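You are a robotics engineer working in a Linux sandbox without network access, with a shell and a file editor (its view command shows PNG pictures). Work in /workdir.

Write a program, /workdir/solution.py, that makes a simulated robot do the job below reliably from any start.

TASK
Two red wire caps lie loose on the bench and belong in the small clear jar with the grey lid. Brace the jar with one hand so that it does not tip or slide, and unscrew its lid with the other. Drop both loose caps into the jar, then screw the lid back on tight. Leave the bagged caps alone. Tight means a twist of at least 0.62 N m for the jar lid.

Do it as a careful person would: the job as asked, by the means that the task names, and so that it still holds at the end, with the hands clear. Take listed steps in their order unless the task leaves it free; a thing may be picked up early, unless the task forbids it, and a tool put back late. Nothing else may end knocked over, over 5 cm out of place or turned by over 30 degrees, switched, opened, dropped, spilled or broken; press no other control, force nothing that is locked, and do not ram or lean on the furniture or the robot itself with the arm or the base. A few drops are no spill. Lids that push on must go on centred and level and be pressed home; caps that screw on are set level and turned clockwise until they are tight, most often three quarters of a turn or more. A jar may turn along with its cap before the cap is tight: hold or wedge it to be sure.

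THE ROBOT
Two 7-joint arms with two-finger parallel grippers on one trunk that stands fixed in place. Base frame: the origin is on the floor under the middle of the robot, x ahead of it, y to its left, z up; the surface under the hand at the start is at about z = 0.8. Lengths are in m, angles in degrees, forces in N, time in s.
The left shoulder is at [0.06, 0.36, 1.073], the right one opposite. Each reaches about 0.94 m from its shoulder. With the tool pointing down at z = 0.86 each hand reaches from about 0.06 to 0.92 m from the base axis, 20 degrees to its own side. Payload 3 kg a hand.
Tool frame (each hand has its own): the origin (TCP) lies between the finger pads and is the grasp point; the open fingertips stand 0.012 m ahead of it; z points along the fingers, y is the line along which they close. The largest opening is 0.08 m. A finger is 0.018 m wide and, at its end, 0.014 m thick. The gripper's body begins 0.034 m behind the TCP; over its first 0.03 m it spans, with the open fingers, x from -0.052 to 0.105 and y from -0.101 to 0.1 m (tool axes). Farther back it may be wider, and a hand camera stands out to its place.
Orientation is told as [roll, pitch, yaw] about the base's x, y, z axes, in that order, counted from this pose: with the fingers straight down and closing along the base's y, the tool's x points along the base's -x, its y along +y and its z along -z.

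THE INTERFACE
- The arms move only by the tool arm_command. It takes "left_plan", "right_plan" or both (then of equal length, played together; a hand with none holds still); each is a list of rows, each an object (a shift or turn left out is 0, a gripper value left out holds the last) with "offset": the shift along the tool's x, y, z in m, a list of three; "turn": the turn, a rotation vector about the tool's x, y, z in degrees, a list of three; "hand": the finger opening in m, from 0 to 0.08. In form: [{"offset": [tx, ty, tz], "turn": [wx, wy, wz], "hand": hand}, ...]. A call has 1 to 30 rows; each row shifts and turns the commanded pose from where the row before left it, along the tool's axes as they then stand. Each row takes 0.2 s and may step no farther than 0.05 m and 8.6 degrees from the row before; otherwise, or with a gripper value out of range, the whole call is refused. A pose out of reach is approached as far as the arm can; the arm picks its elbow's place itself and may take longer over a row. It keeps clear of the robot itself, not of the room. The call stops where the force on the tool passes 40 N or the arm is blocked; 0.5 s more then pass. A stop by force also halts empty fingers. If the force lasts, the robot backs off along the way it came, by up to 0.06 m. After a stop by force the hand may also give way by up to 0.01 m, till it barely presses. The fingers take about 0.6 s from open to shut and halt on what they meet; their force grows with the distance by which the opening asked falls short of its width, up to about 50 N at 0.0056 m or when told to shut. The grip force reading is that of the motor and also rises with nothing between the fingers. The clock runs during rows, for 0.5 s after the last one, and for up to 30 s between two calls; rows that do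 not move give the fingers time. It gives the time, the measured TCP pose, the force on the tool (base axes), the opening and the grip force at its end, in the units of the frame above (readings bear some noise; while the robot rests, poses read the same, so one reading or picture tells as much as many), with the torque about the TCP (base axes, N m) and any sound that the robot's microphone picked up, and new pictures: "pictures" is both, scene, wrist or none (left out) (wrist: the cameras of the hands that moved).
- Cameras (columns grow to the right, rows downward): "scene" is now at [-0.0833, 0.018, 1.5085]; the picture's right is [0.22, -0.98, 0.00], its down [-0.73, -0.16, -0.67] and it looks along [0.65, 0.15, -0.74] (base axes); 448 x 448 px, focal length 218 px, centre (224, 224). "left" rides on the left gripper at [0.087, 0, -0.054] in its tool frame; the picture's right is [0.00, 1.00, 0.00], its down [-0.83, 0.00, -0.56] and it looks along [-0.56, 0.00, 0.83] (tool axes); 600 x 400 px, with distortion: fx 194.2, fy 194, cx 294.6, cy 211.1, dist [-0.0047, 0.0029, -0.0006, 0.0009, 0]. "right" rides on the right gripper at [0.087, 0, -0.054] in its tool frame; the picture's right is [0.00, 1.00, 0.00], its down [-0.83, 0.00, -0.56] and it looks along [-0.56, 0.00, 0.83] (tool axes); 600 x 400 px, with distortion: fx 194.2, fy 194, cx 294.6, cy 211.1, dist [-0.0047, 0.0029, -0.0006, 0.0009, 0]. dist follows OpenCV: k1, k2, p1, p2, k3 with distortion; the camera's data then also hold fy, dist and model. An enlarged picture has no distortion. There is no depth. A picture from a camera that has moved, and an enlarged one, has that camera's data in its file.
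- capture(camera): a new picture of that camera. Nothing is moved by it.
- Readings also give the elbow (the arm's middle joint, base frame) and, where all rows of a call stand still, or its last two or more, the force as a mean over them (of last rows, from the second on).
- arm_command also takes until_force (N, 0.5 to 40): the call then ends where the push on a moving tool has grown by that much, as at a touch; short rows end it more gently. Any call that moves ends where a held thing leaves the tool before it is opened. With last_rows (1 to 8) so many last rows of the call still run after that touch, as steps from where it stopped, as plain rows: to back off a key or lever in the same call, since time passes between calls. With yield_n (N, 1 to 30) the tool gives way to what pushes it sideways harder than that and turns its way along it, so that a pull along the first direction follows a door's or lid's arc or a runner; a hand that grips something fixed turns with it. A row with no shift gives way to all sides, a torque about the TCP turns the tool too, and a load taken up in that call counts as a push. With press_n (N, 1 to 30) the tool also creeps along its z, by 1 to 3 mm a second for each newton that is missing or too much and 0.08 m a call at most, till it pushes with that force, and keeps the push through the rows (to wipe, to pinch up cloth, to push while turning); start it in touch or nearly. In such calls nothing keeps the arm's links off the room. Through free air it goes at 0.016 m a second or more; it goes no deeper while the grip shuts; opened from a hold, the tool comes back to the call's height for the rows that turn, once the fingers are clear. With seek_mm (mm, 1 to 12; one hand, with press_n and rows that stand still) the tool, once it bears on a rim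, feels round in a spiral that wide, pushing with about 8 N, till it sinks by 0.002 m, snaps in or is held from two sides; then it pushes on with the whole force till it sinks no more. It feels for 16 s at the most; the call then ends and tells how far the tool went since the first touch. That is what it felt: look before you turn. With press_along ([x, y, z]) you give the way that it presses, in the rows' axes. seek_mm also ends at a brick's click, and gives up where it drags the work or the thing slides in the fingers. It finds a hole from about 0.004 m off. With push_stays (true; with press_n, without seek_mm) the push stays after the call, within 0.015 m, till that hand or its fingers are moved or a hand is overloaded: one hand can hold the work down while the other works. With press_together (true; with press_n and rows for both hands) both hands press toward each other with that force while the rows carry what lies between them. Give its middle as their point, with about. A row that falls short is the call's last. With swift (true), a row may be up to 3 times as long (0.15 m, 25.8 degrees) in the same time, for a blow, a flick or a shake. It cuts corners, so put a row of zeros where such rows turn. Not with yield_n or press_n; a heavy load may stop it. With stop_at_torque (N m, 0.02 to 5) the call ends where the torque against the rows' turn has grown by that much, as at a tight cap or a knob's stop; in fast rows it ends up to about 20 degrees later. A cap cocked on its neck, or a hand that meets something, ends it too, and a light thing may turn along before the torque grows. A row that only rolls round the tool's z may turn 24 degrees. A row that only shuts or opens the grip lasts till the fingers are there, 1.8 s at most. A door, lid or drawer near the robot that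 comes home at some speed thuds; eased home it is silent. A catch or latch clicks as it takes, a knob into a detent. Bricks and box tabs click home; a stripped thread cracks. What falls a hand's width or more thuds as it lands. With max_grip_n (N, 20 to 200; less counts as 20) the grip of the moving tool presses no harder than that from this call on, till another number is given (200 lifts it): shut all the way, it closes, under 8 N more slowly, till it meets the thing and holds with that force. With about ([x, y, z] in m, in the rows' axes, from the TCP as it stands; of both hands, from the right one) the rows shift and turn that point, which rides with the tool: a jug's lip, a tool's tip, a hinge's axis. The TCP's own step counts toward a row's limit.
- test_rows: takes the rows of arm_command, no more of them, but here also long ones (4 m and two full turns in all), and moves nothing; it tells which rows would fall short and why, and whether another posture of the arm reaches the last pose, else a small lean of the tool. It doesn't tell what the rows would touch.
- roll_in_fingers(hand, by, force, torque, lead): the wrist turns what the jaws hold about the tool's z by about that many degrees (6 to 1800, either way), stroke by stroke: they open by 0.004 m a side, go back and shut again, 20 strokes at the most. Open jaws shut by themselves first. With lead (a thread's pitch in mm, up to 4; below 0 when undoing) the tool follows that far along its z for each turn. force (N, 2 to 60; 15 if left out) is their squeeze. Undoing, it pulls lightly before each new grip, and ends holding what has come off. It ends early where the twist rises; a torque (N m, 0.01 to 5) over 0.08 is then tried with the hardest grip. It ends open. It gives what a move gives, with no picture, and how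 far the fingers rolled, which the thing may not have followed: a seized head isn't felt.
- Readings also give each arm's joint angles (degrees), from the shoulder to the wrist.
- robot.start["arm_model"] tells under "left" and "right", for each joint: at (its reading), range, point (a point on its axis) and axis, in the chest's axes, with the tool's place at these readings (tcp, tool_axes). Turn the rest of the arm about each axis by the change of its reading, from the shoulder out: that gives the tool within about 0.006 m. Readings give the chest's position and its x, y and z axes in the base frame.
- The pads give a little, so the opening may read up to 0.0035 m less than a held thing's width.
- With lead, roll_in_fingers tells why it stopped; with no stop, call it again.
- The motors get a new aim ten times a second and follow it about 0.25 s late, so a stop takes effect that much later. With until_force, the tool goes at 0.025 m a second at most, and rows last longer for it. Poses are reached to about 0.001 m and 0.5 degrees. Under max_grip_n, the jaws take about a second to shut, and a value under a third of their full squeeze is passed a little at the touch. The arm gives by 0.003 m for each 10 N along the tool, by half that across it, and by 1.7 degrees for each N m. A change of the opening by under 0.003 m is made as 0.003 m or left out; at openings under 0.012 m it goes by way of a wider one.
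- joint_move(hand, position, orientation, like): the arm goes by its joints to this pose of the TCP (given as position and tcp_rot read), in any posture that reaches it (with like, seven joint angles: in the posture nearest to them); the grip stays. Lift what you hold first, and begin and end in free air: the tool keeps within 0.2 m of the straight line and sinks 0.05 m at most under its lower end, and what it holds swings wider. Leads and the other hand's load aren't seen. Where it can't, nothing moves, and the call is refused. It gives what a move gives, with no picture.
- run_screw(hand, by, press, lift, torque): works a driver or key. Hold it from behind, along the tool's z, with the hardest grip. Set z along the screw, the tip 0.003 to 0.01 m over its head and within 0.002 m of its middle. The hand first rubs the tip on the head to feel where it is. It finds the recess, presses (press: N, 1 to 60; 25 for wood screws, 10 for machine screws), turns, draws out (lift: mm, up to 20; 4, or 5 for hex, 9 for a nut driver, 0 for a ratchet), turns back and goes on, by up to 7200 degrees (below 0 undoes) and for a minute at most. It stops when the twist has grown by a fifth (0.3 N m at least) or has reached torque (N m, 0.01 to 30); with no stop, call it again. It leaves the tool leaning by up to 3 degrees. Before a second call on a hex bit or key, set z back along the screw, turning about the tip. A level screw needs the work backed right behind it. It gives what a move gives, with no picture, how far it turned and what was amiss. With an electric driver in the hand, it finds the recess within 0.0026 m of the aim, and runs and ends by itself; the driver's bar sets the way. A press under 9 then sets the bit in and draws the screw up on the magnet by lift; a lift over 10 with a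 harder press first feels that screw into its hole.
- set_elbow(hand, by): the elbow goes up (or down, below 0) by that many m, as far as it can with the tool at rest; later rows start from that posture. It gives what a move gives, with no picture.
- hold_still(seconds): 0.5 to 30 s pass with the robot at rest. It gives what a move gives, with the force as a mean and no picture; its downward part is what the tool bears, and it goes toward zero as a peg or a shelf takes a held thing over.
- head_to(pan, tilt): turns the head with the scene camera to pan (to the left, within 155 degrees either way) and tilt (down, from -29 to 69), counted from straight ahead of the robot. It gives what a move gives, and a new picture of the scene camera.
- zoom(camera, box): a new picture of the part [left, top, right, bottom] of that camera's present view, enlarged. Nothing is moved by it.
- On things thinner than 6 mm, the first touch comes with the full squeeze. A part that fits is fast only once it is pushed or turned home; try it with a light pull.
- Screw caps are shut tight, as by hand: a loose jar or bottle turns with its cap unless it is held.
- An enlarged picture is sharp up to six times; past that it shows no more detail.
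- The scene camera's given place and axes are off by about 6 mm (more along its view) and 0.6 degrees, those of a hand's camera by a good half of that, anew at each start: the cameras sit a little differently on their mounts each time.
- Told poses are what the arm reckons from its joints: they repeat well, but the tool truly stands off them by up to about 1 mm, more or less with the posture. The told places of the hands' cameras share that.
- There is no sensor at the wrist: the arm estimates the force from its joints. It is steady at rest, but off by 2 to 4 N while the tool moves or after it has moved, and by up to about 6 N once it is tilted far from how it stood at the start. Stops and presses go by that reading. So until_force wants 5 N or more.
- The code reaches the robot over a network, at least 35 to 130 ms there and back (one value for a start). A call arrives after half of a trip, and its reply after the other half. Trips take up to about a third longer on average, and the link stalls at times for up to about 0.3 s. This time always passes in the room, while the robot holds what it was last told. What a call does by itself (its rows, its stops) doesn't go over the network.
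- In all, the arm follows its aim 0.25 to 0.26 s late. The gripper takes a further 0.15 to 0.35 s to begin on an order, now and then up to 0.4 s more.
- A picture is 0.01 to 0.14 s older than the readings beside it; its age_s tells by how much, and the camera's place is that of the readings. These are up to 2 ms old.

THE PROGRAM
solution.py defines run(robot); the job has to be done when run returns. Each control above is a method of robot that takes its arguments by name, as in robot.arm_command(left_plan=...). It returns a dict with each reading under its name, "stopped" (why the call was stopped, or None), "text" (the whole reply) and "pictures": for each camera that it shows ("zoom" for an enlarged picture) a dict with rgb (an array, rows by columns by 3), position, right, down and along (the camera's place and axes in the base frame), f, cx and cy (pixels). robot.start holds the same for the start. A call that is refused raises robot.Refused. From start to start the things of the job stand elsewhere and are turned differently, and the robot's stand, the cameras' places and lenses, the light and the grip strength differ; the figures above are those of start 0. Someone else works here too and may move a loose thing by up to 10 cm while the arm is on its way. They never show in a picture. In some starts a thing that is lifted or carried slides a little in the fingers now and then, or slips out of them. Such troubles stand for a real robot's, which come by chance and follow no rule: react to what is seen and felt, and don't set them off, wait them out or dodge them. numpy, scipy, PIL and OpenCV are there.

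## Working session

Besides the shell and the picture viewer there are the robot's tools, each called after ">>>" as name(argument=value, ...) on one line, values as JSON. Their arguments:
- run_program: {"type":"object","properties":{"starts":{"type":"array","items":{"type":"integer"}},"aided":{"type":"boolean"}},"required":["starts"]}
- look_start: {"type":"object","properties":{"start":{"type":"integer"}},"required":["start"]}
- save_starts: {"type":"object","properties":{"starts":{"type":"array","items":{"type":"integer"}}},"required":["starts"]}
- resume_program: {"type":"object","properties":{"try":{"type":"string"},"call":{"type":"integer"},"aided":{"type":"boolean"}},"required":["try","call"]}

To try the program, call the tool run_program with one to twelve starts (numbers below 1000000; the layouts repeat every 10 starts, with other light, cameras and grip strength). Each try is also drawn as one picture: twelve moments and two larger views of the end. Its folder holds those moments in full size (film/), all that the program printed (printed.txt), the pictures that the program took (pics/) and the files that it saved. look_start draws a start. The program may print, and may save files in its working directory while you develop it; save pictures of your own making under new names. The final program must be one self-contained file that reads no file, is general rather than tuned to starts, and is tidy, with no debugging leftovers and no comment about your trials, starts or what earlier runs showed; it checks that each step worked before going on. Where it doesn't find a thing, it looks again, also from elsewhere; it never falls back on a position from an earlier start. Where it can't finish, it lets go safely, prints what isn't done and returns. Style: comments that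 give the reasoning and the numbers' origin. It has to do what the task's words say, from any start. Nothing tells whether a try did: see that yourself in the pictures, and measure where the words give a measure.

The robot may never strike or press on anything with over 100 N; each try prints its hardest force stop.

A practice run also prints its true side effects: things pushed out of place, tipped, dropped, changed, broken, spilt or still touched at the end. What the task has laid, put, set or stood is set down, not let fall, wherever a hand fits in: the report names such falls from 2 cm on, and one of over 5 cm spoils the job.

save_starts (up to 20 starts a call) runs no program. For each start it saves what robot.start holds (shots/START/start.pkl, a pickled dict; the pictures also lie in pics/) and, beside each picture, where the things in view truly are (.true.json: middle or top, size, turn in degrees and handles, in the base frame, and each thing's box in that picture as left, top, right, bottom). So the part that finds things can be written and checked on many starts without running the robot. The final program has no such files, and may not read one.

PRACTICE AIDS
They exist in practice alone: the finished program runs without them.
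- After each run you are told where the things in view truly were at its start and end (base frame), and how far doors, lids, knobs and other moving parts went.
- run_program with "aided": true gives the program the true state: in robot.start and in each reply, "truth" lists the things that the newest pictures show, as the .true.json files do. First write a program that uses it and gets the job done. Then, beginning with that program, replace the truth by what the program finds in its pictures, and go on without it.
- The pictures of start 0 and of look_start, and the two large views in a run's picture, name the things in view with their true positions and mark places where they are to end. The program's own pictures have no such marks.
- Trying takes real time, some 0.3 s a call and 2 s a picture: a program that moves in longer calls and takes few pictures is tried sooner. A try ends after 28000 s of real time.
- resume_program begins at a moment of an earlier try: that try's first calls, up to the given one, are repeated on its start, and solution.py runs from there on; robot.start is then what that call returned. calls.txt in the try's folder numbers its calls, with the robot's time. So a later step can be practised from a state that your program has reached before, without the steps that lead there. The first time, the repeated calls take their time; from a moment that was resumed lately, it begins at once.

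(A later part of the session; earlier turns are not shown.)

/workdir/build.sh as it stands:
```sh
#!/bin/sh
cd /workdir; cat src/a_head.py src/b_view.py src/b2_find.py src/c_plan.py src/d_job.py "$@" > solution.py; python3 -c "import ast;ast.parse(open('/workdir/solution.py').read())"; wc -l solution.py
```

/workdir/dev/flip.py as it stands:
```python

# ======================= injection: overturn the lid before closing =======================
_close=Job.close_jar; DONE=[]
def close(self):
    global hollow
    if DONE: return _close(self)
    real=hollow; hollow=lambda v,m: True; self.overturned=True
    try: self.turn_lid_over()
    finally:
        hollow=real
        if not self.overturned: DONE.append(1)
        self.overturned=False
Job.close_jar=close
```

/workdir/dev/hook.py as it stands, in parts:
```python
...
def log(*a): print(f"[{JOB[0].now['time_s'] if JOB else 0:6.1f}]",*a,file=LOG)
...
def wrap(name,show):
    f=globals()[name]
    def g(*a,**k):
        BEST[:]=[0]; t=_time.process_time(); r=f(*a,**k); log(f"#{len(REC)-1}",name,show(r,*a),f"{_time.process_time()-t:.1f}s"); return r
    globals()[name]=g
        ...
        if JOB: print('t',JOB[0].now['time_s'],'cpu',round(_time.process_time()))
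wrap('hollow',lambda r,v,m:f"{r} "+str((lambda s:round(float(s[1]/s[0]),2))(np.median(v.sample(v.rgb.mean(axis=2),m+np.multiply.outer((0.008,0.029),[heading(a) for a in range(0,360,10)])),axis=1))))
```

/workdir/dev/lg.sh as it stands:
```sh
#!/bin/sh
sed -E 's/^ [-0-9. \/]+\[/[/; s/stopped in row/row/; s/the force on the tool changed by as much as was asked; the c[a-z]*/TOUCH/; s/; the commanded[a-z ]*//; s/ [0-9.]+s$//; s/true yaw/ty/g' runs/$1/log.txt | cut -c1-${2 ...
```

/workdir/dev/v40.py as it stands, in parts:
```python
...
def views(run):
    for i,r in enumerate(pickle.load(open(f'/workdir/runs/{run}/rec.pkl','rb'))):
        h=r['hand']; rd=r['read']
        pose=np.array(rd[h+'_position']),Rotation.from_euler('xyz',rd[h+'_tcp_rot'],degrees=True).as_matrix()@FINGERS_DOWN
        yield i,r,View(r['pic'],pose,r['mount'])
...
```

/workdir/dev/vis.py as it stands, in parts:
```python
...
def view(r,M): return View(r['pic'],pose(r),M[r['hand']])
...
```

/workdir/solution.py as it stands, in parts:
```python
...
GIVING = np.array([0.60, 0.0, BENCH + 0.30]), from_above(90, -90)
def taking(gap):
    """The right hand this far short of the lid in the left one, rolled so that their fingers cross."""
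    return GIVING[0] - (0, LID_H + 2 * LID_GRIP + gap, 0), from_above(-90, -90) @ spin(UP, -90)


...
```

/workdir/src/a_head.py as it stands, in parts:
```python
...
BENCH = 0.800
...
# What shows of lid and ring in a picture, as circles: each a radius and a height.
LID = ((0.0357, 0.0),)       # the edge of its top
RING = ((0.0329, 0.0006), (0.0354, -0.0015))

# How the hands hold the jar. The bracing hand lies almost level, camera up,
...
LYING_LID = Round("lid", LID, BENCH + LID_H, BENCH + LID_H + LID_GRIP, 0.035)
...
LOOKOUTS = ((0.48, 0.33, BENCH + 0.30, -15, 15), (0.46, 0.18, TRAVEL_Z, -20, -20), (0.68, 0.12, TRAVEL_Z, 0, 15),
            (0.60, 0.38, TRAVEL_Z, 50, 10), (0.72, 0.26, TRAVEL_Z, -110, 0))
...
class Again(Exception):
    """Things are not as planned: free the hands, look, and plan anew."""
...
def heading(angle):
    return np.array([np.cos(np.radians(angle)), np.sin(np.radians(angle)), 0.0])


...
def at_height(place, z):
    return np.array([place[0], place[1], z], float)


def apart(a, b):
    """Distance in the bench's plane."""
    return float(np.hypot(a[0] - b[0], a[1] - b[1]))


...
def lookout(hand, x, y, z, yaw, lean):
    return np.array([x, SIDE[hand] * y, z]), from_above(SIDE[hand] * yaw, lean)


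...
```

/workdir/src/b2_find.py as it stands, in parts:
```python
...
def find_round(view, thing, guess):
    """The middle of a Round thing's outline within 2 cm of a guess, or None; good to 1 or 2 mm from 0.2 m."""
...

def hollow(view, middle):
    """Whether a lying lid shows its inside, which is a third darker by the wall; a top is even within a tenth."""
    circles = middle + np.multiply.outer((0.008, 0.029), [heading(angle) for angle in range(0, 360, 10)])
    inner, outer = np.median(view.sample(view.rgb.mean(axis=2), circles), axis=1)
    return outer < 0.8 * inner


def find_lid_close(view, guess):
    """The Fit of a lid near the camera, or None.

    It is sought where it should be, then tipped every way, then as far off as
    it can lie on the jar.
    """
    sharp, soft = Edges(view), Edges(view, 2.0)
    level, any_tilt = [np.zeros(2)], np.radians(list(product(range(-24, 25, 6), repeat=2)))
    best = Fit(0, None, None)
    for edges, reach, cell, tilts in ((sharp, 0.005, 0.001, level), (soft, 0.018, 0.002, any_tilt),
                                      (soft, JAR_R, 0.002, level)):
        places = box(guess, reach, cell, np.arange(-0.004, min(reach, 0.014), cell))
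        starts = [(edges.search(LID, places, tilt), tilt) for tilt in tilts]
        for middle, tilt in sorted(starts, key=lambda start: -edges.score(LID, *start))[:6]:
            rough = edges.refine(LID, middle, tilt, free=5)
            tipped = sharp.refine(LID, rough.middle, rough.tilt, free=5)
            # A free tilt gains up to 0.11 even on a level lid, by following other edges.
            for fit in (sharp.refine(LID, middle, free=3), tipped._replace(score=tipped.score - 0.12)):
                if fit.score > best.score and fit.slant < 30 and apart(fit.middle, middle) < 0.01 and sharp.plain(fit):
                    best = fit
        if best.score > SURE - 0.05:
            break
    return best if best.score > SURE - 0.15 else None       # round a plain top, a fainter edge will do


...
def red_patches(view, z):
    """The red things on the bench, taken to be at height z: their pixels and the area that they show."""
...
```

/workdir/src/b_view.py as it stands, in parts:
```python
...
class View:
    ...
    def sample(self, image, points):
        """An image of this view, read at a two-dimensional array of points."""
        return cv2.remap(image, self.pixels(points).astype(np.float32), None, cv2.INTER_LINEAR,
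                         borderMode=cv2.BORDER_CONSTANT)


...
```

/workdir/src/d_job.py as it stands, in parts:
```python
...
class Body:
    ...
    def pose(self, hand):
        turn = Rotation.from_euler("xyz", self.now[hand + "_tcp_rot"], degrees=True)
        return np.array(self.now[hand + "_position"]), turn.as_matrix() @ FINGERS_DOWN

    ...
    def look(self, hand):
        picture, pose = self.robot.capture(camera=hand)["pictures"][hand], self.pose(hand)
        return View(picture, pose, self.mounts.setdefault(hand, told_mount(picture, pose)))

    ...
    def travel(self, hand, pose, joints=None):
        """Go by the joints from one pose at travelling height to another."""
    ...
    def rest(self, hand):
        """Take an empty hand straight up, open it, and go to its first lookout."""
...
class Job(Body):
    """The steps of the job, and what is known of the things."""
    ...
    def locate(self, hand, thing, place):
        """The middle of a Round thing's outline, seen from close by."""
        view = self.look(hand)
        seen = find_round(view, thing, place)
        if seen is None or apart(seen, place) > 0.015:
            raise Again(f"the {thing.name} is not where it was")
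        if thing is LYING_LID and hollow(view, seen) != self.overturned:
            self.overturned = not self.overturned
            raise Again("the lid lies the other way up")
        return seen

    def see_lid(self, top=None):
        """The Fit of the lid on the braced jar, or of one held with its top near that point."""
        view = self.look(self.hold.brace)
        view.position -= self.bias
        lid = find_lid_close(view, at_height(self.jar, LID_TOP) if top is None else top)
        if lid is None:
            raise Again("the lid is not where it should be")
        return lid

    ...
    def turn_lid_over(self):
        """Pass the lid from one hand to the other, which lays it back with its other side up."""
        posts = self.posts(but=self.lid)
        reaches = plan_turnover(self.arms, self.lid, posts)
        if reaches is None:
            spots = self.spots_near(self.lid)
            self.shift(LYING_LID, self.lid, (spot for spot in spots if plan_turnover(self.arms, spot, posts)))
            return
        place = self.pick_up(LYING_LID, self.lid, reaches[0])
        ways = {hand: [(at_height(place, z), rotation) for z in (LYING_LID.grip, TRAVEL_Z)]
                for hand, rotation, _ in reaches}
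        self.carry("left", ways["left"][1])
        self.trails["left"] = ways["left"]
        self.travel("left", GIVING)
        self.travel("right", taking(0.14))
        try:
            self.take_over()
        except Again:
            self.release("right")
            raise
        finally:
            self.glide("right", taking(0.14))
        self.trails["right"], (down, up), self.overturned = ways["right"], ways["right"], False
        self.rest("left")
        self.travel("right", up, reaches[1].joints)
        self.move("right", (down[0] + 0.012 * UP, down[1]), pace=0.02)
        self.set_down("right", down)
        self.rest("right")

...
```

View /workdir/dev/o.png

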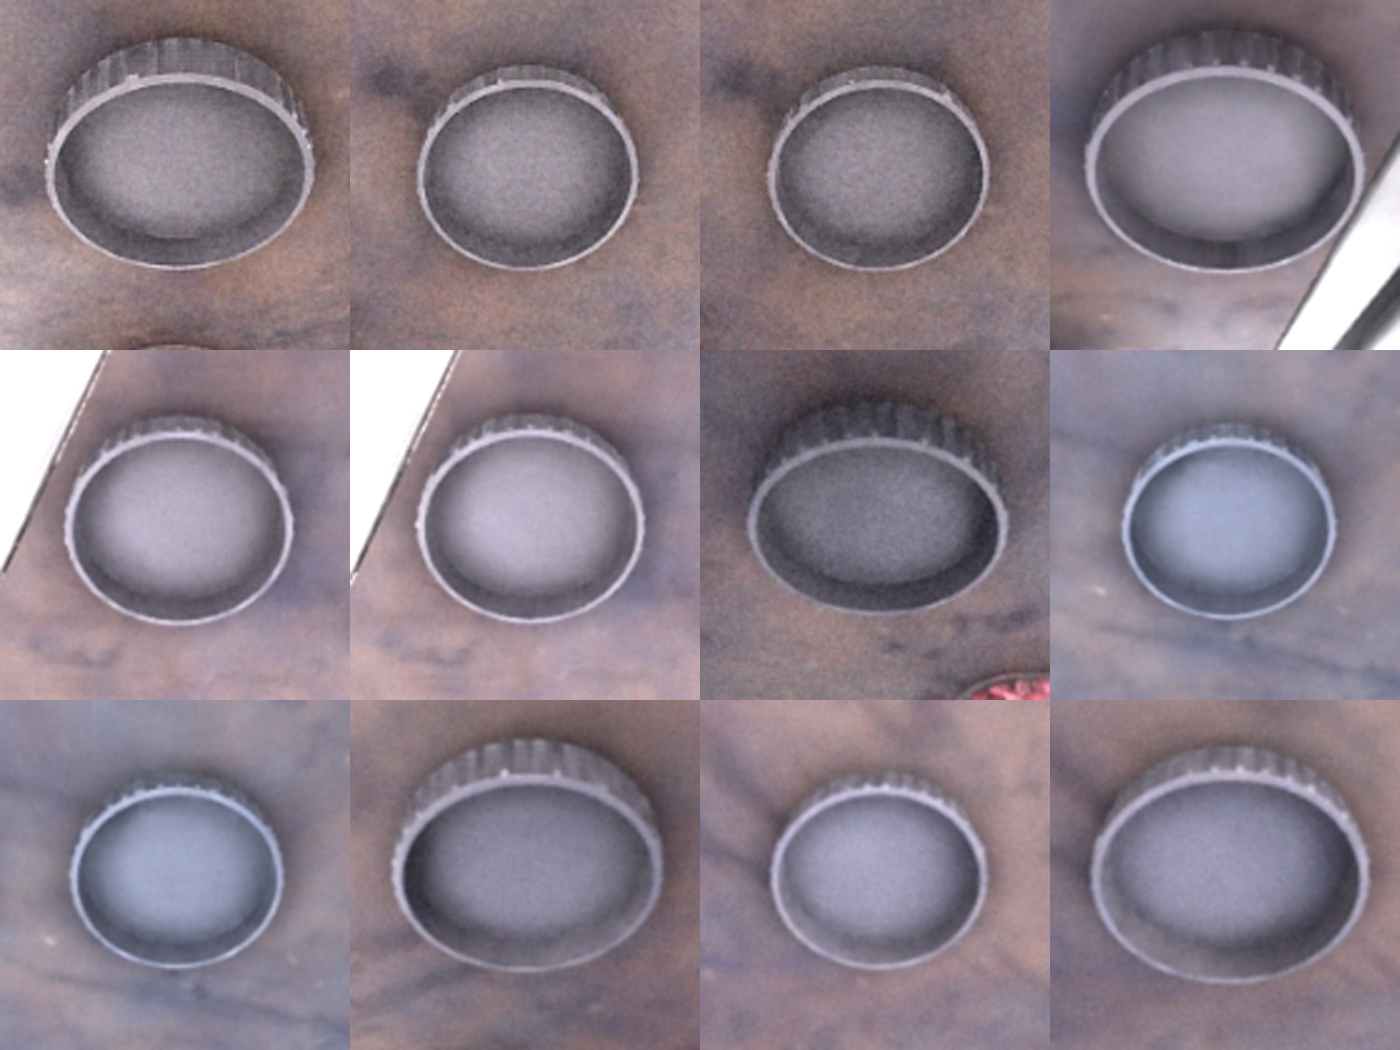

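```bash
cd /workdir && cat > dev/v41.py <<'E'
exec(open('/workdir/dev/v40.py').read().split("if __name__")[0])
import glob,os
rng=np.random.default_rng(0)
S=[]
for p in sorted(glob.glob('/workdir/runs/02[56]_*')):
    for i,r,v in views(os.path.basename(p)):
        L=[t for t in r['truth'] if t['name']=='jar lid']
        if r['tag'].startswith('locate<pick_up') and L and L[0]['centre'][2]<0.82: S.append((v,np.array(L[0]['centre']),L[0]['tilt']>150,p[-3:],i))
print(len(S),sum(s[2] for s in S))
for rad in (0.0357,0.0345,0.034,0.0335,0.033):
    E_=[]
    for v,c,up,*_ in S:
        if up:
            f=find_round(v,LYING_LID._replace(shape=((rad,0.),)),c+np.r_[rng.normal(0,.002,2),0])
            E_.append((np.nan,np.nan) if f is None else (apart(f,c)*1000,(f[2]-LYING_LID.z)*1000))
    E_=np.array(E_); print(rad,np.isnan(E_[:,0]).sum(),np.nanmedian(E_,0).round(1),np.nanmax(np.abs(E_),0).round(1))
for up in (0,1):
  for off in (0,.003,.005):
    q=[]
    for v,c,u,*_ in S:
        if u==up:
          for a in range(0,360,60):
            m=at_height(c,LYING_LID.z)+off*heading(a)
            s=np.median(v.sample(v.rgb.mean(axis=2),m+np.multiply.outer((0.008,0.029),[heading(a) for a in range(0,360,10)])),axis=1); q.append(s[1]/s[0])
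    print(up,off,np.percentile(q,[0,5,50,95,100]).round(2))
E
python3 dev/v41.py
```

```text
131 37
0.0357 6 [ 2.7 -3.3] [7.2 8. ]
0.0345 0 [ 2.7 -2.8] [4.2 5.2]
0.034 0 [ 1.5 -1.4] [3.1 3.3]
0.0335 0 [0.6 0.3] [4.4 5.4]
0.033 0 [1.2 1.8] [5.5 7.5]
0 0 [0.88 0.97 1.   1.03 1.08]
0 0.003 [0.86 0.97 1.   1.04 1.09]
0 0.005 [0.85 0.96 1.   1.04 1.09]
1 0 [0.54 0.54 0.62 0.72 0.73]
1 0.003 [0.52 0.55 0.62 0.74 0.79]
1 0.005 [0.5  0.57 0.69 0.81 0.89]
```

```bash
cd /workdir && cat > dev/v42.py <<'E'
exec(open('/workdir/dev/v40.py').read().split("if __name__")[0])
import glob,os
rng=np.random.default_rng(0)
S=[]
for p in sorted(glob.glob('/workdir/runs/0*')):
  if os.path.exists(p+'/rec.pkl'):
    try:
      for i,r,v in views(os.path.basename(p)):
        L=[t for t in r['truth'] if t['name']=='jar lid']
        if r['tag'].startswith('locate<pick_up') and L and L[0]['centre'][2]<0.82 and apart(L[0]['centre'],v.pose[0])<.02: S.append((v,np.array(L[0]['centre']),L[0]['tilt']>150,p[-3:],i))
    except Exception as e: print(p,repr(e)[:50])
print(len(S),sum(s[2] for s in S))
for shape in (((0.0338,0.),),((0.0333,0.),(0.0357,0.)),((0.033,0.),(0.036,0.))):
    E_=[];Q={0:[],1:[]}
    for v,c,up,*_ in S:
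        f=find_round(v,LYING_LID._replace(shape=shape),c+np.r_[rng.normal(0,.002,2),0])
        if up: E_.append((np.nan,np.nan) if f is None else (apart(f,c)*1000,(f[2]-LYING_LID.z)*1000))
        if f is not None:
            s=np.median(v.sample(v.rgb.mean(axis=2),f+np.multiply.outer((0.008,0.029),[heading(a) for a in range(0,360,10)])),axis=1); Q[up].append(s[1]/s[0])
    E_=np.array(E_); print(shape,np.isnan(E_[:,0]).sum(),np.nanmedian(E_,0).round(1),np.nanmax(np.abs(E_),0).round(1),[(len(Q[k]),np.percentile(Q[k],[0,5,50,95,100]).round(2)) for k in Q])
E
python3 dev/v42.py
```

```text
/workdir/runs/008_start0 KeyError('mount')
/workdir/runs/009_start1 KeyError('mount')
/workdir/runs/009_start20 KeyError('mount')
/workdir/runs/009_start24 KeyError('mount')
/workdir/runs/009_start26 KeyError('mount')
/workdir/runs/009_start3 KeyError('mount')
/workdir/runs/009_start7 KeyError('mount')
/workdir/runs/009_start8 KeyError('mount')
/workdir/runs/009_start9 KeyError('mount')
231 47
((0.0338, 0.0),) 0 [ 1.  -0.6] [3.6 4.2] [(172, array([0.87, 0.96, 1.01, 1.05, 1.08])), (47, array([0.55, 0.55, 0.63, 0.72, 0.76]))]
((0.0333, 0.0), (0.0357, 0.0)) 0 [0.6 0.7] [3. 3.] [(184, array([0.87, 0.96, 1.  , 1.05, 1.07])), (47, array([0.55, 0.55, 0.63, 0.73, 0.74]))]
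((0.033, 0.0), (0.036, 0.0)) 0 [0.9 1.4] [2.4 3.1] [(183, array([0.86, 0.97, 1.  , 1.04, 1.08])), (47, array([0.55, 0.56, 0.63, 0.72, 0.73]))]
```

```bash
cd /workdir && python3 - <<'E'
p='src/d_job.py'; s=open(p).read()
old=s[s.index('        view = self.look(hand)\n        seen = find_round(view, thing, place)'):s.index('    def see_lid(')]
new='''        view = self.look(hand)
        inside = find_overturned(view, place) if thing is LYING_LID else None
        seen = find_round(view, thing, place) if inside is None else inside
        if seen is None or apart(seen, place) > 0.015:
            raise Again(f"the {thing.name} is not where it was")
        if thing is LYING_LID and self.overturned != (inside is not None):
            self.overturned = not self.overturned
            raise Again("the lid lies the other way up")
        return seen

'''
s=s.replace(old,new)
s=s.replace('''        self.travel("left", GIVING)
        self.travel("right", taking(0.14))
''','''        # A joint move cannot both cross the bench and turn the hand level, so they go by way of the lookouts.
        self.travel("left", lookout("left", *LOOKOUTS[0]))
        self.travel("left", GIVING)
        self.travel("right", taking(0.14))
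''')
s=s.replace('''        self.rest("left")
        self.travel("right", up, reaches[1].joints)
''','''        self.rest("left")
        self.travel("right", lookout("right", *LOOKOUTS[0]))
        self.travel("right", up, reaches[1].joints)
''')
open(p,'w').write(s)
p='src/b2_find.py'; s=open(p).read()
old=s[s.index('def hollow('):s.index('def find_lid_close(')]
new='''def find_overturned(view, guess):
    """The middle of a lid that lies on its back near a guess, or None.

    Its inside is over a quarter darker by the wall than in the middle; a top is even within a seventh.
    """
    middle = find_round(view, LYING_LID._replace(shape=SKIRT), guess)
    if middle is None:
        return None
    circles = middle + np.multiply.outer((0.008, 0.029), [heading(angle) for angle in range(0, 360, 10)])
    inner, outer = np.median(view.sample(view.rgb.mean(axis=2), circles), axis=1)
    return middle if outer < 0.8 * inner else None


'''
s=s.replace(old,new); open(p,'w').write(s)
p='src/a_head.py'; s=open(p).read()
s=s.replace('''LID = ((0.0357, 0.0),)       # the edge of its top
''','''LID = ((0.0357, 0.0),)       # the edge of its top
SKIRT = ((0.0333, 0.0), (0.0357, 0.0))       # the two edges of its open end
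''')
open(p,'w').write(s)
p='dev/hook.py'; s=open(p).read()
s=s[:s.index("wrap('hollow'")]+"wrap('find_overturned',lambda r,v,m:f'{r}')\n"
open(p,'w').write(s)
open('dev/flip.py','w').write('''
# ======================= injection: overturn the lid before closing =======================
_close=Job.close_jar; DONE=[]
def close(self):
    global find_overturned
    if DONE: return _close(self)
    real=find_overturned; find_overturned=lambda v,m: find_round(v,LYING_LID,m); self.overturned=True
    try: self.turn_lid_over()
    finally:
        find_overturned=real
        if not self.overturned: DONE.append(1)
        self.overturned=False
Job.close_jar=close
''')
E
./build.sh dev/hook.py dev/flip.py; grep -n "hollow" solution.py
```

```text
1603 solution.py
```

>>> run_program(starts=[161,166,170,171,173,177], aided=true)

```text
start 161: the program ran to its end; ended at 423 s after 284 calls; force stops 0; side effects: none; picture: runs/027_start161/film.png
truly, at the start (base frame, m): plastic jar middle [0.763, -0.117, 0.849], turned -156.0 degrees; wire cap middle [0.679, 0.259, 0.811], turned 62.0 degrees; wire cap middle [0.75, 0.31, 0.811], turned 164.0 degrees; jar lid middle [0.763, -0.117, 0.894], turned -156.0 degrees; cord hank middle [1.018, -0.333, 1.274], turned 90.0 degrees; cord hank middle [1.005, -0.208, 1.28], turned 90.0 degrees
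truly, at the end (base frame, m): plastic jar middle [0.763, -0.117, 0.849], turned -156.0 degrees; wire cap middle [0.746, -0.117, 0.831], turned 79.0 degrees; jar lid middle [0.492, 0.258, 0.807], turned -172.0 degrees
Looking again, since the jar is not where it was.
Looking again, since the jar is not where it was.
Looking again, since the jar is not where it was.
Looking again, since the jar is not where it was.
Looking again, since the jar is not where it was.
Looking again, since the jar is not where it was.
Looking again, since the jar is not where it was.
Looking again, since the jar is not where it was.
Looking again, since the jar is not where it was.
Looking again, since the left arm did not get where it should (stopped (left hand): the held thing left the tool; the commanded pose is now the measured one).
Looking again, since the lid lies the other way up.
Looking again, since it found no way there; nothing moved.
Looking again, since it found no way there; nothing moved.
Looking again, since it found no way there; nothing moved.
Looking again, since it found no way there; nothing moved.
Looking again, since it found no way there; nothing moved.
Looking again, since it found no way there; nothing moved.
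Looking again, since it found no way there; nothing moved.
Looking again, since it found no way there; nothing moved.
Giving up, since there were too many setbacks.
The hands could not be cleared, since it found no way there; nothing moved.
Not done: the lid is not screwed on tight.
t 422.9 cpu 20

start 166: the program ran to its end; ended at 477 s after 333 calls; force stops 0; side effects: none; picture: runs/027_start166/film.png
truly, at the start (base frame, m): plastic jar middle [0.56, -0.21, 0.849], turned -13.0 degrees; wire cap middle [0.779, 0.171, 0.811], turned 76.0 degrees; wire cap middle [0.793, -0.019, 0.811], turned -47.0 degrees; jar lid middle [0.56, -0.21, 0.894], turned -13.0 degrees; cord hank middle [1.004, 0.165, 1.267], turned 90.0 degrees; cord hank middle [1.01, 0.273, 1.276], turned 90.0 degrees; cord hank middle [1.005, 0.055, 1.273], turned 90.0 degrees; cord hank middle [1.013, 0.396, 1.264], turned 90.0 degrees; cord hank middle [1.004, -0.051, 1.27], turned 90.0 degrees
truly, at the end (base frame, m): plastic jar middle [0.561, -0.21, 0.849], turned -14.0 degrees; wire cap middle [0.554, -0.216, 0.834], turned 77.0 degrees; wire cap middle [0.576, -0.222, 0.831], turned 101.0 degrees; jar lid middle [0.561, -0.21, 0.895], turned 63.0 degrees
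Looking again, since the cap is not where it was.
Looking again, since the lid lies the other way up.
Both caps are in the jar, and its lid is tight.
t 476.9 cpu 29

start 170: the program ran to its end; ended at 534 s after 345 calls; force stops 0; side effects: none; picture: runs/027_start170/film.png
truly, at the start (base frame, m): plastic jar middle [0.663, -0.162, 0.849], turned 78.0 degrees; wire cap middle [0.544, 0.478, 0.811], turned -49.0 degrees; wire cap middle [0.747, 0.234, 0.811], turned 141.0 degrees; jar lid middle [0.663, -0.162, 0.894], turned 78.0 degrees; cord hank middle [1.004, 0.215, 1.267], turned 90.0 degrees; cord hank middle [1.01, 0.323, 1.276], turned 90.0 degrees; cord hank middle [1.005, 0.105, 1.273], turned 90.0 degrees; cord hank middle [1.013, 0.447, 1.264], turned 90.0 degrees; sleeve snip middle [0.767, -0.321, 0.801], turned 154.0 degrees
truly, at the end (base frame, m): plastic jar middle [0.663, -0.164, 0.849], turned 89.0 degrees; wire cap middle [0.673, -0.143, 0.832], turned 46.0 degrees; wire cap middle [0.65, -0.149, 0.83], turned -115.0 degrees; jar lid middle [0.663, -0.164, 0.895], turned 137.0 degrees
Looking again, since the lid lies the other way up.
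Both caps are in the jar, and its lid is tight.
t 534.2 cpu 26

start 171: the program ran to its end; ended at 493 s after 335 calls; force stops 0; side effects: none; picture: runs/027_start171/film.png
truly, at the start (base frame, m): plastic jar middle [0.763, -0.117, 0.849], turned -156.0 degrees; wire cap middle [0.679, 0.259, 0.811], turned 62.0 degrees; wire cap middle [0.75, 0.31, 0.811], turned 164.0 degrees; jar lid middle [0.763, -0.117, 0.894], turned -156.0 degrees; cord hank middle [1.005, -0.209, 1.28], turned 90.0 degrees; cord hank middle [1.004, -0.101, 1.27], turned 90.0 degrees; cord hank middle [1.017, -0.334, 1.274], turned 90.0 degrees; cord hank middle [1.005, 0.005, 1.273], turned 90.0 degrees
truly, at the end (base frame, m): plastic jar middle [0.763, -0.116, 0.849], turned -156.0 degrees; wire cap middle [0.751, -0.121, 0.831], turned 75.0 degrees; wire cap middle [0.747, -0.111, 0.834], turned 40.0 degrees; jar lid middle [0.763, -0.116, 0.895], turned -110.0 degrees
Looking again, since the lid lies the other way up.
Both caps are in the jar, and its lid is tight.
t 493.0 cpu 29

start 173: the program ran to its end; ended at 482 s after 317 calls; force stops 0; side effects: none; picture: runs/027_start173/film.png
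truly, at the start (base frame, m): plastic jar middle [0.53, -0.042, 0.849], turned -158.0 degrees; wire cap middle [0.613, 0.215, 0.811], turned -125.0 degrees; wire cap middle [0.659, 0.3, 0.811], turned 80.0 degrees; jar lid middle [0.53, -0.042, 0.894], turned -158.0 degrees; cord hank middle [1.005, -0.158, 1.28], turned 90.0 degrees; cord hank middle [1.018, -0.283, 1.274], turned 90.0 degrees; cord hank middle [1.004, -0.051, 1.27], turned 90.0 degrees
truly, at the end (base frame, m): plastic jar middle [0.53, -0.042, 0.849], turned -159.0 degrees; wire cap middle [0.539, -0.034, 0.834], turned -103.0 degrees; wire cap middle [0.521, -0.06, 0.831], turned -39.0 degrees; jar lid middle [0.53, -0.042, 0.895], turned -78.0 degrees
Looking again, since the lid lies the other way up.
Both caps are in the jar, and its lid is tight.
t 481.6 cpu 24

start 177: the program ran to its end; ended at 483 s after 332 calls; force stops 0; side effects: none; picture: runs/027_start177/film.png
truly, at the start (base frame, m): plastic jar middle [0.76, 0.103, 0.849], turned -157.0 degrees; wire cap middle [0.65, 0.321, 0.811], turned 48.0 degrees; wire cap middle [0.578, 0.175, 0.811], turned -11.0 degrees; cord hank middle [1.055, -0.158, 1.28], turned 90.0 degrees; cord hank middle [1.068, -0.283, 1.274], turned 90.0 degrees; cord hank middle [1.054, -0.051, 1.27], turned 90.0 degrees; jar lid middle [0.76, 0.103, 0.894], turned -157.0 degrees
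truly, at the end (base frame, m): plastic jar middle [0.761, 0.103, 0.849], turned -158.0 degrees; wire cap middle [0.746, 0.109, 0.833], turned 149.0 degrees; wire cap middle [0.743, 0.1, 0.832], turned -122.0 degrees; jar lid middle [0.761, 0.103, 0.895], turned -78.0 degrees
Looking again, since the lid lies the other way up.
Both caps are in the jar, and its lid is tight.
t 482.9 cpu 28
```

```bash
cd /workdir && sh dev/lg.sh 027_start161 190 | grep -v '^  *[~^]*$' | grep -v 'File "/opt\|return \|raise Ref' | head -60; echo ...;  sh dev/lg.sh 027_start161 190 | grep -v '^  *[~^]*$' | grep -v 'File "/opt\|return \|raise Ref' | awk '/left the tool/{f=1} f' | head -50; echo; sh dev/lg.sh 026_start161 190 | head -24
```

```text
[  18.7] #3 fit_mount [-2.4 -2.3  7.3] [-0.09 -0.24  0.13]
[  36.0] #7 fit_mount [-2.8  3.3  0.9] [ 0.47 -0.22 -0.15]
[  36.0] == survey
[  36.0] #9 find_jar [ 0.7639 -0.1166] err [0.9 0.4] ty -156.0 tilt 0
[  36.0] #9 find_caps [([0.676, 0.26], None, 'err [-3.4  1. ] ty 62.0 tilt 0'), ([0.746, 0.31], None, 'err [-4.3  0.3] ty 164.0 tilt 0')]
[  36.0] == open_jar
[  36.0] #9 plan_hold [ 0.7639 -0.1166] Hold(brace='left', yaw=-79.10784120383957, near=38.0, far=30.0)
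[  36.0] #9 plan_lid [ 0.7941 -0.2737] right z [ 0.17  0.39 -0.91] yaw 67
[  36.0] == brace
[  41.5] #10 find_jar None 
[  41.5] !! brace Again('the jar is not where it was')
[  41.5] !! open_jar Again('the jar is not where it was')
[  41.5] == recover
[  47.7] == survey
[  47.7] #12 find_jar [ 0.7632 -0.1165] err [0.2 0.5] ty -156.0 tilt 0
[  47.7] #12 find_caps [([0.675, 0.26], None, 'err [-3.6  1.5] ty 62.0 tilt 0'), ([0.747, 0.311], None, 'err [-3.2  0.9] ty 164.0 tilt 0')]
[  47.7] == open_jar
[  47.7] #12 plan_lid [ 0.7934 -0.2736] right z [ 0.17  0.39 -0.91] yaw 67
[  47.7] == brace
[  51.8] #13 find_jar None 
[  51.8] !! brace Again('the jar is not where it was')
[  51.8] !! open_jar Again('the jar is not where it was')
[  51.8] == recover
[  58.0] == survey
[  58.0] #15 find_jar [ 0.7625 -0.1164] err [-0.5  0.6] ty -156.0 tilt 0
[  58.0] #15 find_caps [([0.676, 0.26], None, 'err [-2.8  1.5] ty 62.0 tilt 0'), ([0.747, 0.311], None, 'err [-3.4  0.5] ty 164.0 tilt 0')]
[  58.0] == open_jar
[  58.0] #15 plan_lid [ 0.7927 -0.2735] right z [ 0.17  0.39 -0.91] yaw 67
[  58.0] == brace
[  62.2] #16 find_jar None 
[  62.2] !! brace Again('the jar is not where it was')
[  62.2] !! open_jar Again('the jar is not where it was')
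[  62.2] == recover
[  68.4] == survey
[  68.4] #18 find_jar [ 0.7629 -0.1167] err [-0.1  0.3] ty -156.0 tilt 0
[  68.4] #18 find_caps [([0.675, 0.26], None, 'err [-3.9  0.9] ty 62.0 tilt 0'), ([0.747, 0.31], None, 'err [-3.1  0.5] ty 164.0 tilt 0')]
[  68.4] == open_jar
[  68.4] #18 plan_lid [ 0.7931 -0.2739] right z [ 0.17  0.39 -0.91] yaw 67
[  68.4] == brace
[  72.6] #19 find_jar None 
[  72.6] !! brace Again('the jar is not where it was')
[  72.6] !! open_jar Again('the jar is not where it was')
[  72.6] == recover
[  78.7] == survey
[  78.7] #21 find_jar [ 0.7627 -0.1168] err [-0.3  0.2] ty -156.0 tilt 0
[  78.7] #21 find_caps [([0.676, 0.26], None, 'err [-3.1  1.2] ty 62.0 tilt 0'), ([0.746, 0.311], None, 'err [-4.2  1.2] ty 164.0 tilt 0')]
[  78.7] == open_jar
[  78.7] #21 plan_lid [ 0.793  -0.2739] right z [ 0.17  0.39 -0.91] yaw 67
[  78.7] == brace
[  82.9] #22 find_jar None 
[  82.9] !! brace Again('the jar is not where it was')
[  82.9] !! open_jar Again('the jar is not where it was')
[  82.9] == recover
[  89.1] == survey
[  89.1] #24 find_jar [ 0.7629 -0.116 ] err [-0.1  1. ] ty -156.0 tilt 0
[  89.1] #24 find_caps [([0.675, 0.26], None, 'err [-4.2  0.7] ty 62.0 tilt 0'), ([0.746, 0.31], None, 'err [-3.7  0.3] ty 164.0 tilt 0')]
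[  89.1] == open_jar
[  89.1] #24 plan_lid [ 0.7932 -0.2731] right z [ 0.17  0.39 -0.91] yaw 67
[  89.1] == brace
[  93.3] #25 find_jar None 
...
[ 334.0] !! turn_lid_over Again('the left arm did not get where it should (stopped (left hand): the held thing left the tool)')
[ 334.0] == recover
[ 341.3] == survey
[ 341.3] #67 find_jar [ 0.7624 -0.1159] err [-0.6  1.1] ty -156.0 tilt 0
[ 341.3] #67 find_lid [0.4954 0.2625] sc [0.91 0.66] err [0.4 0.5] ty 137.0 tilt 0
[ 341.3] #67 find_caps []
[ 341.3] == turn_lid_over
[ 341.3] #67 plan_shift [0.4954 0.2625]->[0.4954 0.2625] left z [ 0.  0. -1.] yaw -15
[ 341.3] #67 plan_shift [0.4954 0.2625]->[0.4954 0.2625] right z [ 0.  0. -1.] yaw 60
[ 345.6] #68 find_round locate lid (array([0.4949, 0.2619]), np.float64(0.2)) sc 0.96 err [-0.1 -0.1] ty 137.0 tilt 0
[ 346.7] #69 find_round locate lid (array([0.4948, 0.262 ]), np.float64(-0.2)) sc 0.97 err [-0.2 -0. ] ty 137.0 tilt 0
[ 351.8]    grip pick_up left  [0.4943 0.2624 0.8155] 0.0704 F [0.7, 0.3, 2.4]  
[ 362.3] == take_over
[ 363.5] #70 find_round g lid (array([ 0.0045, -0.0017]), np.float64(-6.4)) sc 0.97 err [-595.5    6.3] ty 179.0 tilt 90
[ 368.0]    grip take_over right  [ 0.6045 -0.0127  1.0986] 0.0714 F [0.1, -3.8, -0.7]  
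[ 386.9]    glide set_down right  [0.4947 0.2626 0.8135] 0.0701 F [0.6, -0.7, -0.6]  
[ 387.9]    release set_down right  [0.4948 0.2627 0.8135] 0.08 F [0.6, -0.6, -0.5]  
[ 393.3] == survey
[ 395.5] #72 find_jar [ 0.764  -0.1158] err [1.  1.2] ty -156.0 tilt 0
[ 395.5] #72 find_lid [0.4902 0.2553] sc [0.59 0.82] err [-1.8 -2.7] ty -172.0 tilt 180
[ 395.5] #72 find_caps []
[ 395.5] == close_jar
[ 395.5] #72 plan_lid [0.4902 0.2553] None
[ 395.5] == shift
[ 395.5] #72 plan_lid [ 0.7942 -0.2729] right z [ 0.17  0.39 -0.91] yaw 67
[ 395.5] #72 plan_shift [0.4902 0.2553]->[ 0.7942 -0.2729] None
[ 395.5] #72 plan_lid [ 0.725 -0.271] right z [-0.05  0.42 -0.91] yaw 97
[ 395.5] #72 plan_shift [0.4902 0.2553]->[ 0.725 -0.271] right z [ 0.  0. -1.] yaw 30
[ 404.0] #73 find_round g lid (array([0.4913, 0.2574]), np.float64(1.1)) sc 0.92 err [-271.7  374.4] ty -156.0 tilt 0
[ 404.0] #73 find_overturned [0.4913 0.2574 0.8146]
[ 404.0] !! shift Again('the lid lies the other way up')
[ 404.0] !! close_jar Again('the lid lies the other way up')
[ 404.0] == recover
[ 406.2] !! recover Refused('it found no way there; nothing moved') Traceback (most recent call last):
  File "solution.py", line 1579, in g
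  File "solution.py", line 1471, in recover
    self.back_out(hand)
  File "solution.py", line 950, in back_out
    self.rest(hand)
  File "solution.py", line 911, in rest
    self.travel(hand, lookout(hand, *LOOKOUTS[0]))
  File "solution.py", line 899, in travel
    self.now = self.robot.joint_move(hand=hand, position=pose[0].tolist(), orientation=angles.tolist(), **like)
Refused: it found no way there; nothing moved

[ 406.2] == recover
[ 408.3] !! recover Refused('it found no way there; nothing moved') Traceback (most recent call last):
  File "solution.py", line 1579, in g
  File "solution.py", line 1471, in recover
    self.back_out(hand)

[  18.7] #3 fit_mount [-2.6 -2.4  7.6] [-0.06 -0.31  0.11]
[  37.0] #7 fit_mount [-2.8  3.5  1.2] [ 0.46 -0.41 -0.05]
[  37.0] == survey
[  37.0] #9 find_jar [ 0.763  -0.1176] err [-0.  -0.6] ty -156.0 tilt 0
[  37.0] #9 find_caps [([0.677, 0.259], None, 'err [-1.9  0.3] ty 62.0 tilt 0'), ([0.746, 0.31], None, 'err [-3.9 -0. ] ty 164.0 tilt 0')]
[  37.0] == open_jar
[  37.0] #9 plan_hold [ 0.763  -0.1176] Hold(brace='left', yaw=-79.19557518935224, near=38.0, far=30.0)
[  37.0] #9 plan_lid [ 0.793  -0.2747] right z [ 0.17  0.39 -0.91] yaw 67
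[  37.0] == brace
[  42.8] #10 find_jar [ 0.7611 -0.105 ] err [-1.9 12. ] ty -156.0 tilt 0
[  46.1] #11 find_round brace jar (array([ 0.7624, -0.1163]), np.float64(0.3)) sc 0.94 err [-0.6  0.7] ty -156.0 tilt 0
[  48.8] #12 find_round brace jar (array([ 0.7626, -0.1158]), np.float64(-0.1)) sc 0.90 err [-0.4  1.2] ty -156.0 tilt 0
[  50.7] #13 find_round brace jar (array([ 0.7629, -0.1168]), np.float64(-0.2)) sc 0.86 err [-0.1  0.2] ty -156.0 tilt 0
[  54.5]    grip brace left  [ 0.7619 -0.1112  0.8575] 0.0691 F [-0.2, -0.9, -1.2]  
[  54.5] == align
[  54.5] #14 find_round align jar (array([ 0.7629, -0.1172]), np.float64(-0.7)) sc 0.83 err [-0.1 -0.2] ty -156.0 tilt 0
[  58.9] #15 find_round g jar (array([ 0.7632, -0.1172]), np.float64(-0.7)) sc 0.93 err [ 0.2 -0.2] ty -156.0 tilt 0
[  62.1] #16 find_lid_close [ 0.7631 -0.117 ] h 0.1 sl 0.0 sc 0.74 n 2 err [ 0.1  0.  -0.1] ty -156.0 tilt 0 jar [0.763, -0.117] -156.0
[  68.2]    grip unscrew right  [ 0.763  -0.1168  0.9045] 0.0714 F [0.0, -1.1, 0.5] tw 0.08 
[  70.8]    glide unscrew right  [ 0.7631 -0.1172  0.9052] 0.0714 F [0.9, 0.9, 0.0] tw -0.08 
[  71.9]    release unscrew right  [ 0.763  -0.1172  0.9052] 0.08 F [0.4, -0.3, -0.3] tw -0.00 
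[  71.9] #17 find_lid_close [ 0.7631 -0.1169] h 0.4 sl 0.0 sc 0.63 n 2 err [0.1 0.1 0.2] ty -89.0 tilt 0 jar [0.763, -0.117] -156.0
[  76.7]    grip unscrew right  [ 0.7633 -0.1164  0.9047] 0.0701 F [-0.3, -0.6, 1.0] tw 0.06 
[  79.3]    glide unscrew right  [ 0.763  -0.1167  0.9053] 0.0701 F [0.6, -0.8, 0.0] tw -0.06 
```

```bash
cd /workdir && cat > dev/v43.py <<'E'
exec(open('/workdir/dev/v40.py').read().split("if __name__")[0])
import glob,os
T=[]
for run,idx in (('027_start161',10),('026_start161',10)):
    for i,r,v in views(run):
        if i==idx:
            sm=np.log(cv2.GaussianBlur(v.rgb,(0,0),.7)+8); red=sm[...,0]-sm[...,1]; m=np.median(red); red-=m
            print(run,m,[(len(p),round(a*1e4,1)) for p,a in red_patches(v,BENCH+.017)])
            T.append(np.hstack([v.rgb.astype(np.uint8),np.dstack([(red>.38)*255]*3).astype(np.uint8)]))
Image.fromarray(np.vstack(T)).save('/workdir/dev/o.png')
A={}
for p in sorted(glob.glob('/workdir/runs/0*')):
  if os.path.exists(p+'/rec.pkl'):
    try:
      for i,r,v in views(os.path.basename(p)):
        k=r['tag'].split('<')[0]
        if k in('brace','survey'):
            a=sorted([a*1e4 for _,a in red_patches(v,BENCH+.017)])[::-1]+[0,0]
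            A.setdefault(k,[]).append((round(a[0],1),round(a[1],1),p[-12:],i))
    except KeyError as e: pass
for k in A:
    print(k,len(A[k]),np.percentile([a[0] for a in A[k]],[0,1,5,25,50,100]),np.percentile([a[1] for a in A[k]],[50,90,99,100])); print(sorted(A[k])[:40])
E
python3 dev/v43.py
```

```text
027_start161 0.06324136 [(15, np.float64(0.4)), (13, np.float64(0.3)), (1224, np.float64(17.8))]
026_start161 0.061434507 [(16, np.float64(0.5)), (18, np.float64(0.4)), (15, np.float64(0.4)), (1278, np.float64(18.4))]
survey 912 [ 0.    20.211 21.455 23.5   26.    31.3  ] [0.    2.9   3.789 5.3  ]
[(0, 0, '012_start102', 67), (np.float64(0.7), np.float64(0.4), '012_start102', 68), (np.float64(15.2), np.float64(0.8), '012_start102', 70), (np.float64(17.2), 0, '012_start102', 65), (np.float64(19.6), np.float64(2.8), '027_start166', 8), (np.float64(19.7), np.float64(2.3), '012_start105', 25), (np.float64(19.9), np.float64(2.4), '012_start105', 20), (np.float64(19.9), np.float64(2.8), '027_start161', 29), (np.float64(20.0), np.float64(2.5), '025_start167', 9), (np.float64(20.2), np.float64(2.2), '012_start105', 8), (np.float64(20.3), np.float64(2.2), '026_start166', 25), (np.float64(20.3), np.float64(2.7), '016_start142', 8), (np.float64(20.4), np.float64(2.7), '026_start166', 8), (np.float64(20.4), np.float64(2.8), '027_start161', 23), (np.float64(20.4), np.float64(2.8), '027_start161', 48), (np.float64(20.5), 0, '012_start102', 62), (np.float64(20.5), np.float64(2.7), '027_start161', 26), (np.float64(20.6), 0, '025_start167', 74), (np.float64(20.7), 0, '014_start102', 35), (np.float64(20.7), np.float64(2.9), 's/011_start2', 13), (np.float64(20.8), 0, '026_start166', 56), (np.float64(20.8), np.float64(2.7), '027_start166', 21), (np.float64(20.8), np.float64(2.8), '016_start152',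 8), (np.float64(20.9), np.float64(2.4), '027_start166', 25), (np.float64(20.9), np.float64(2.6), '027_start161', 11), (np.float64(20.9), np.float64(2.8), '027_start161', 8), (np.float64(21.0), np.float64(2.4), '025_start167', 27), (np.float64(21.0), np.float64(2.6), '026_start166', 21), (np.float64(21.0), np.float64(2.6), '027_start161', 32), (np.float64(21.1), 0, '026_start166', 62), (np.float64(21.1), 0, '026_start166', 85), (np.float64(21.1), np.float64(2.7), '027_start161', 17), (np.float64(21.1), np.float64(2.9), '012_start101', 20), (np.float64(21.2), 0, '026_start161', 63), (np.float64(21.2), 0, '026_start166', 59), (np.float64(21.2), np.float64(2.4), '025_start167', 22), (np.float64(21.2), np.float64(2.7), '027_start161', 53), (np.float64(21.2), np.float64(3.3), '014_start102', 13), (np.float64(21.2), np.float64(3.3), '016_start142', 25), (np.float64(21.3), 0, '026_start161', 59)]
brace 152 [17.    17.204 17.91  21.    21.6   24.   ] [7.35  8.8   9.447 9.9  ]
[(np.float64(17.0), np.float64(0.5), '027_start161', 16), (np.float64(17.0), np.float64(0.5), '027_start161', 31), (np.float64(17.4), np.float64(0.5), '027_start161', 25), (np.float64(17.5), np.float64(0.4), '027_start161', 28), (np.float64(17.6), np.float64(0.4), '027_start161', 34), (np.float64(17.6), np.float64(0.5), '027_start161', 13), (np.float64(17.8), np.float64(0.4), '027_start161', 10), (np.float64(17.8), np.float64(0.4), '027_start161', 19), (np.float64(18.0), np.float64(0.6), '027_start161', 22), (np.float64(18.1), np.float64(0.6), '027_start161', 37), (np.float64(18.4), np.float64(0.5), '026_start161', 10), (np.float64(19.3), np.float64(1.9), '016_start144', 10), (np.float64(19.7), np.float64(2.5), '014_start124', 10), (np.float64(19.8), np.float64(1.7), '012_start102', 19), (np.float64(20.1),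 np.float64(1.5), '026_start162', 14), (np.float64(20.1), np.float64(8.4), '012_start102', 42), (np.float64(20.3), np.float64(8.3), '012_start115', 64), (np.float64(20.3), np.float64(8.7), '026_start162', 69), (np.float64(20.4), np.float64(8.6), '012_start115', 196), (np.float64(20.4), np.float64(8.7), '016_start144', 36), (np.float64(20.5), np.float64(1.6), '012_start102', 14), (np.float64(20.5), np.float64(1.7), '014_start102', 14), (np.float64(20.5), np.float64(8.4), '026_start162', 46), (np.float64(20.6), np.float64(2.8), '027_start173', 10), (np.float64(20.6), np.float64(8.3), '012_start115', 75), (np.float64(20.6), np.float64(9.0), '012_start115', 163), (np.float64(20.7), np.float64(7.9), '027_start171', 42), (np.float64(20.7), np.float64(8.6), '012_start115', 97), (np.float64(20.7), np.float64(8.7), '012_start115', 174), (np.float64(20.7), np.float64(8.8), '012_start115', 119), (np.float64(20.8), np.float64(2.3), '012_start118', 10), (np.float64(20.8), np.float64(7.9), '027_start171', 57), (np.float64(20.8), np.float64(8.9), '012_start115', 152), (np.float64(20.8), np.float64(9.6), '014_start124', 32), (np.float64(20.9), np.float64(8.4), '012_start115', 86), (np.float64(20.9), np.float64(8.7), '014_start123', 32), (np.float64(21.0), np.float64(0.6), '026_start160', 10), (np.float64(21.0), np.float64(2.3), '027_start177', 10), (np.float64(21.0), np.float64(2.6), '014_start115', 10), (np.float64(21.0), np.float64(2.7), '012_start115', 10)]
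```

View /workdir/dev/o.png

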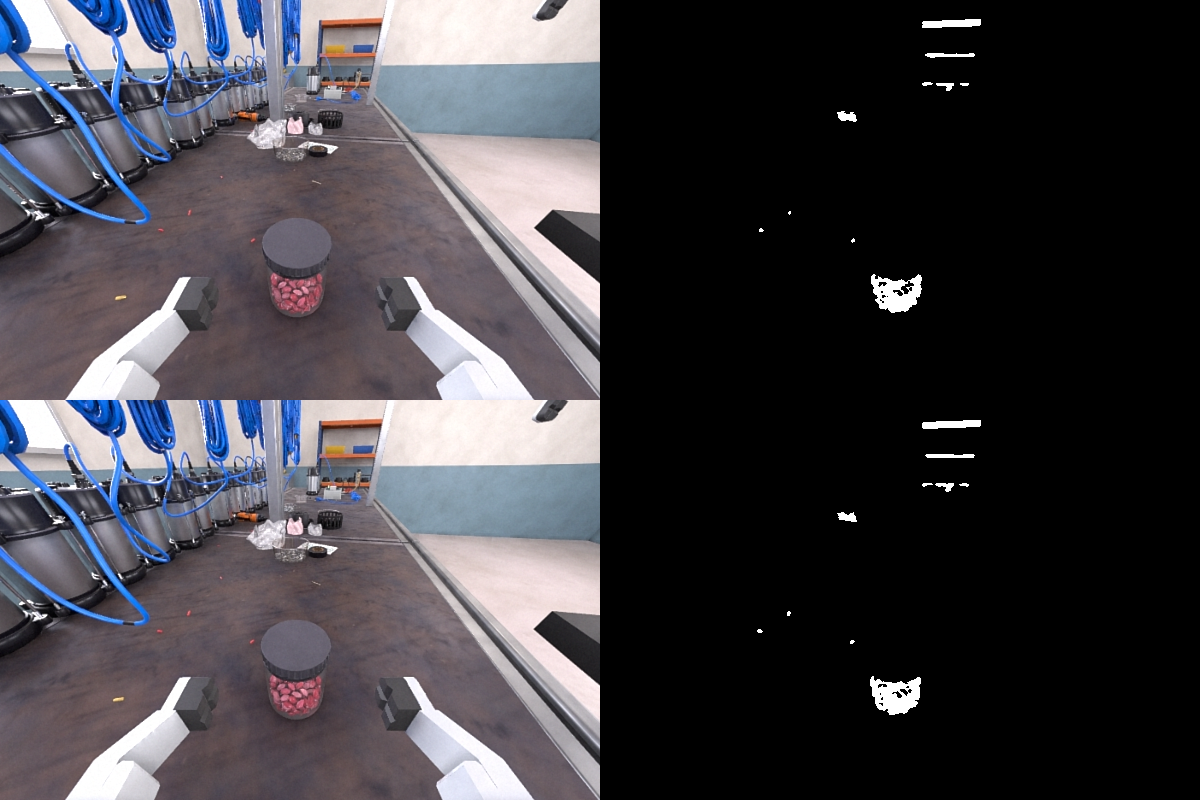

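```bash
cd /workdir && ls shots | wc -l && ls shots | sort -n | tr '\n' ' '; df -h /workdir | tail -1; nproc
```

```text
20
0 1 2 3 4 5 6 7 8 9 10 11 12 13 14 15 16 17 18 19 /dev/vda        252G  6.7G   75G   9% /
2
```

>>> save_starts(starts=[3000,3001,3002,3003,3004,3005,3006,3007,3008,3009,3010,3011,3012,3013,3014,3015,3016,3017,3018,161])

```text
shots/3000: start.pkl, pics/000_scene.true.json, pics/000_right.true.json, pics/000_left.true.json
shots/3001: start.pkl, pics/000_scene.true.json, pics/000_right.true.json, pics/000_left.true.json
shots/3002: start.pkl, pics/000_scene.true.json, pics/000_right.true.json, pics/000_left.true.json
shots/3003: start.pkl, pics/000_scene.true.json, pics/000_right.true.json, pics/000_left.true.json
shots/3004: start.pkl, pics/000_scene.true.json, pics/000_right.true.json, pics/000_left.true.json
shots/3005: start.pkl, pics/000_scene.true.json, pics/000_right.true.json, pics/000_left.true.json
shots/3006: start.pkl, pics/000_scene.true.json, pics/000_right.true.json, pics/000_left.true.json
shots/3007: start.pkl, pics/000_scene.true.json, pics/000_right.true.json, pics/000_left.true.json
shots/3008: start.pkl, pics/000_scene.true.json, pics/000_right.true.json, pics/000_left.true.json
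shots/3009: start.pkl, pics/000_scene.true.json, pics/000_right.true.json, pics/000_left.true.json
shots/3010: start.pkl, pics/000_scene.true.json, pics/000_right.true.json, pics/000_left.true.json
shots/3011: start.pkl, pics/000_scene.true.json, pics/000_right.true.json, pics/000_left.true.json
shots/3012: start.pkl, pics/000_scene.true.json, pics/000_right.true.json, pics/000_left.true.json
shots/3013: start.pkl, pics/000_scene.true.json, pics/000_right.true.json, pics/000_left.true.json
shots/3014: start.pkl, pics/000_scene.true.json, pics/000_right.true.json, pics/000_left.true.json
shots/3015: start.pkl, pics/000_scene.true.json, pics/000_right.true.json, pics/000_left.true.json
shots/3016: start.pkl, pics/000_scene.true.json, pics/000_right.true.json, pics/000_left.true.json
shots/3017: start.pkl, pics/000_scene.true.json, pics/000_right.true.json, pics/000_left.true.json
shots/3018: start.pkl, pics/000_scene.true.json, pics/000_right.true.json, pics/000_left.true.json
shots/161: start.pkl, pics/000_scene.true.json, pics/000_right.true.json, pics/000_left.true.json
```

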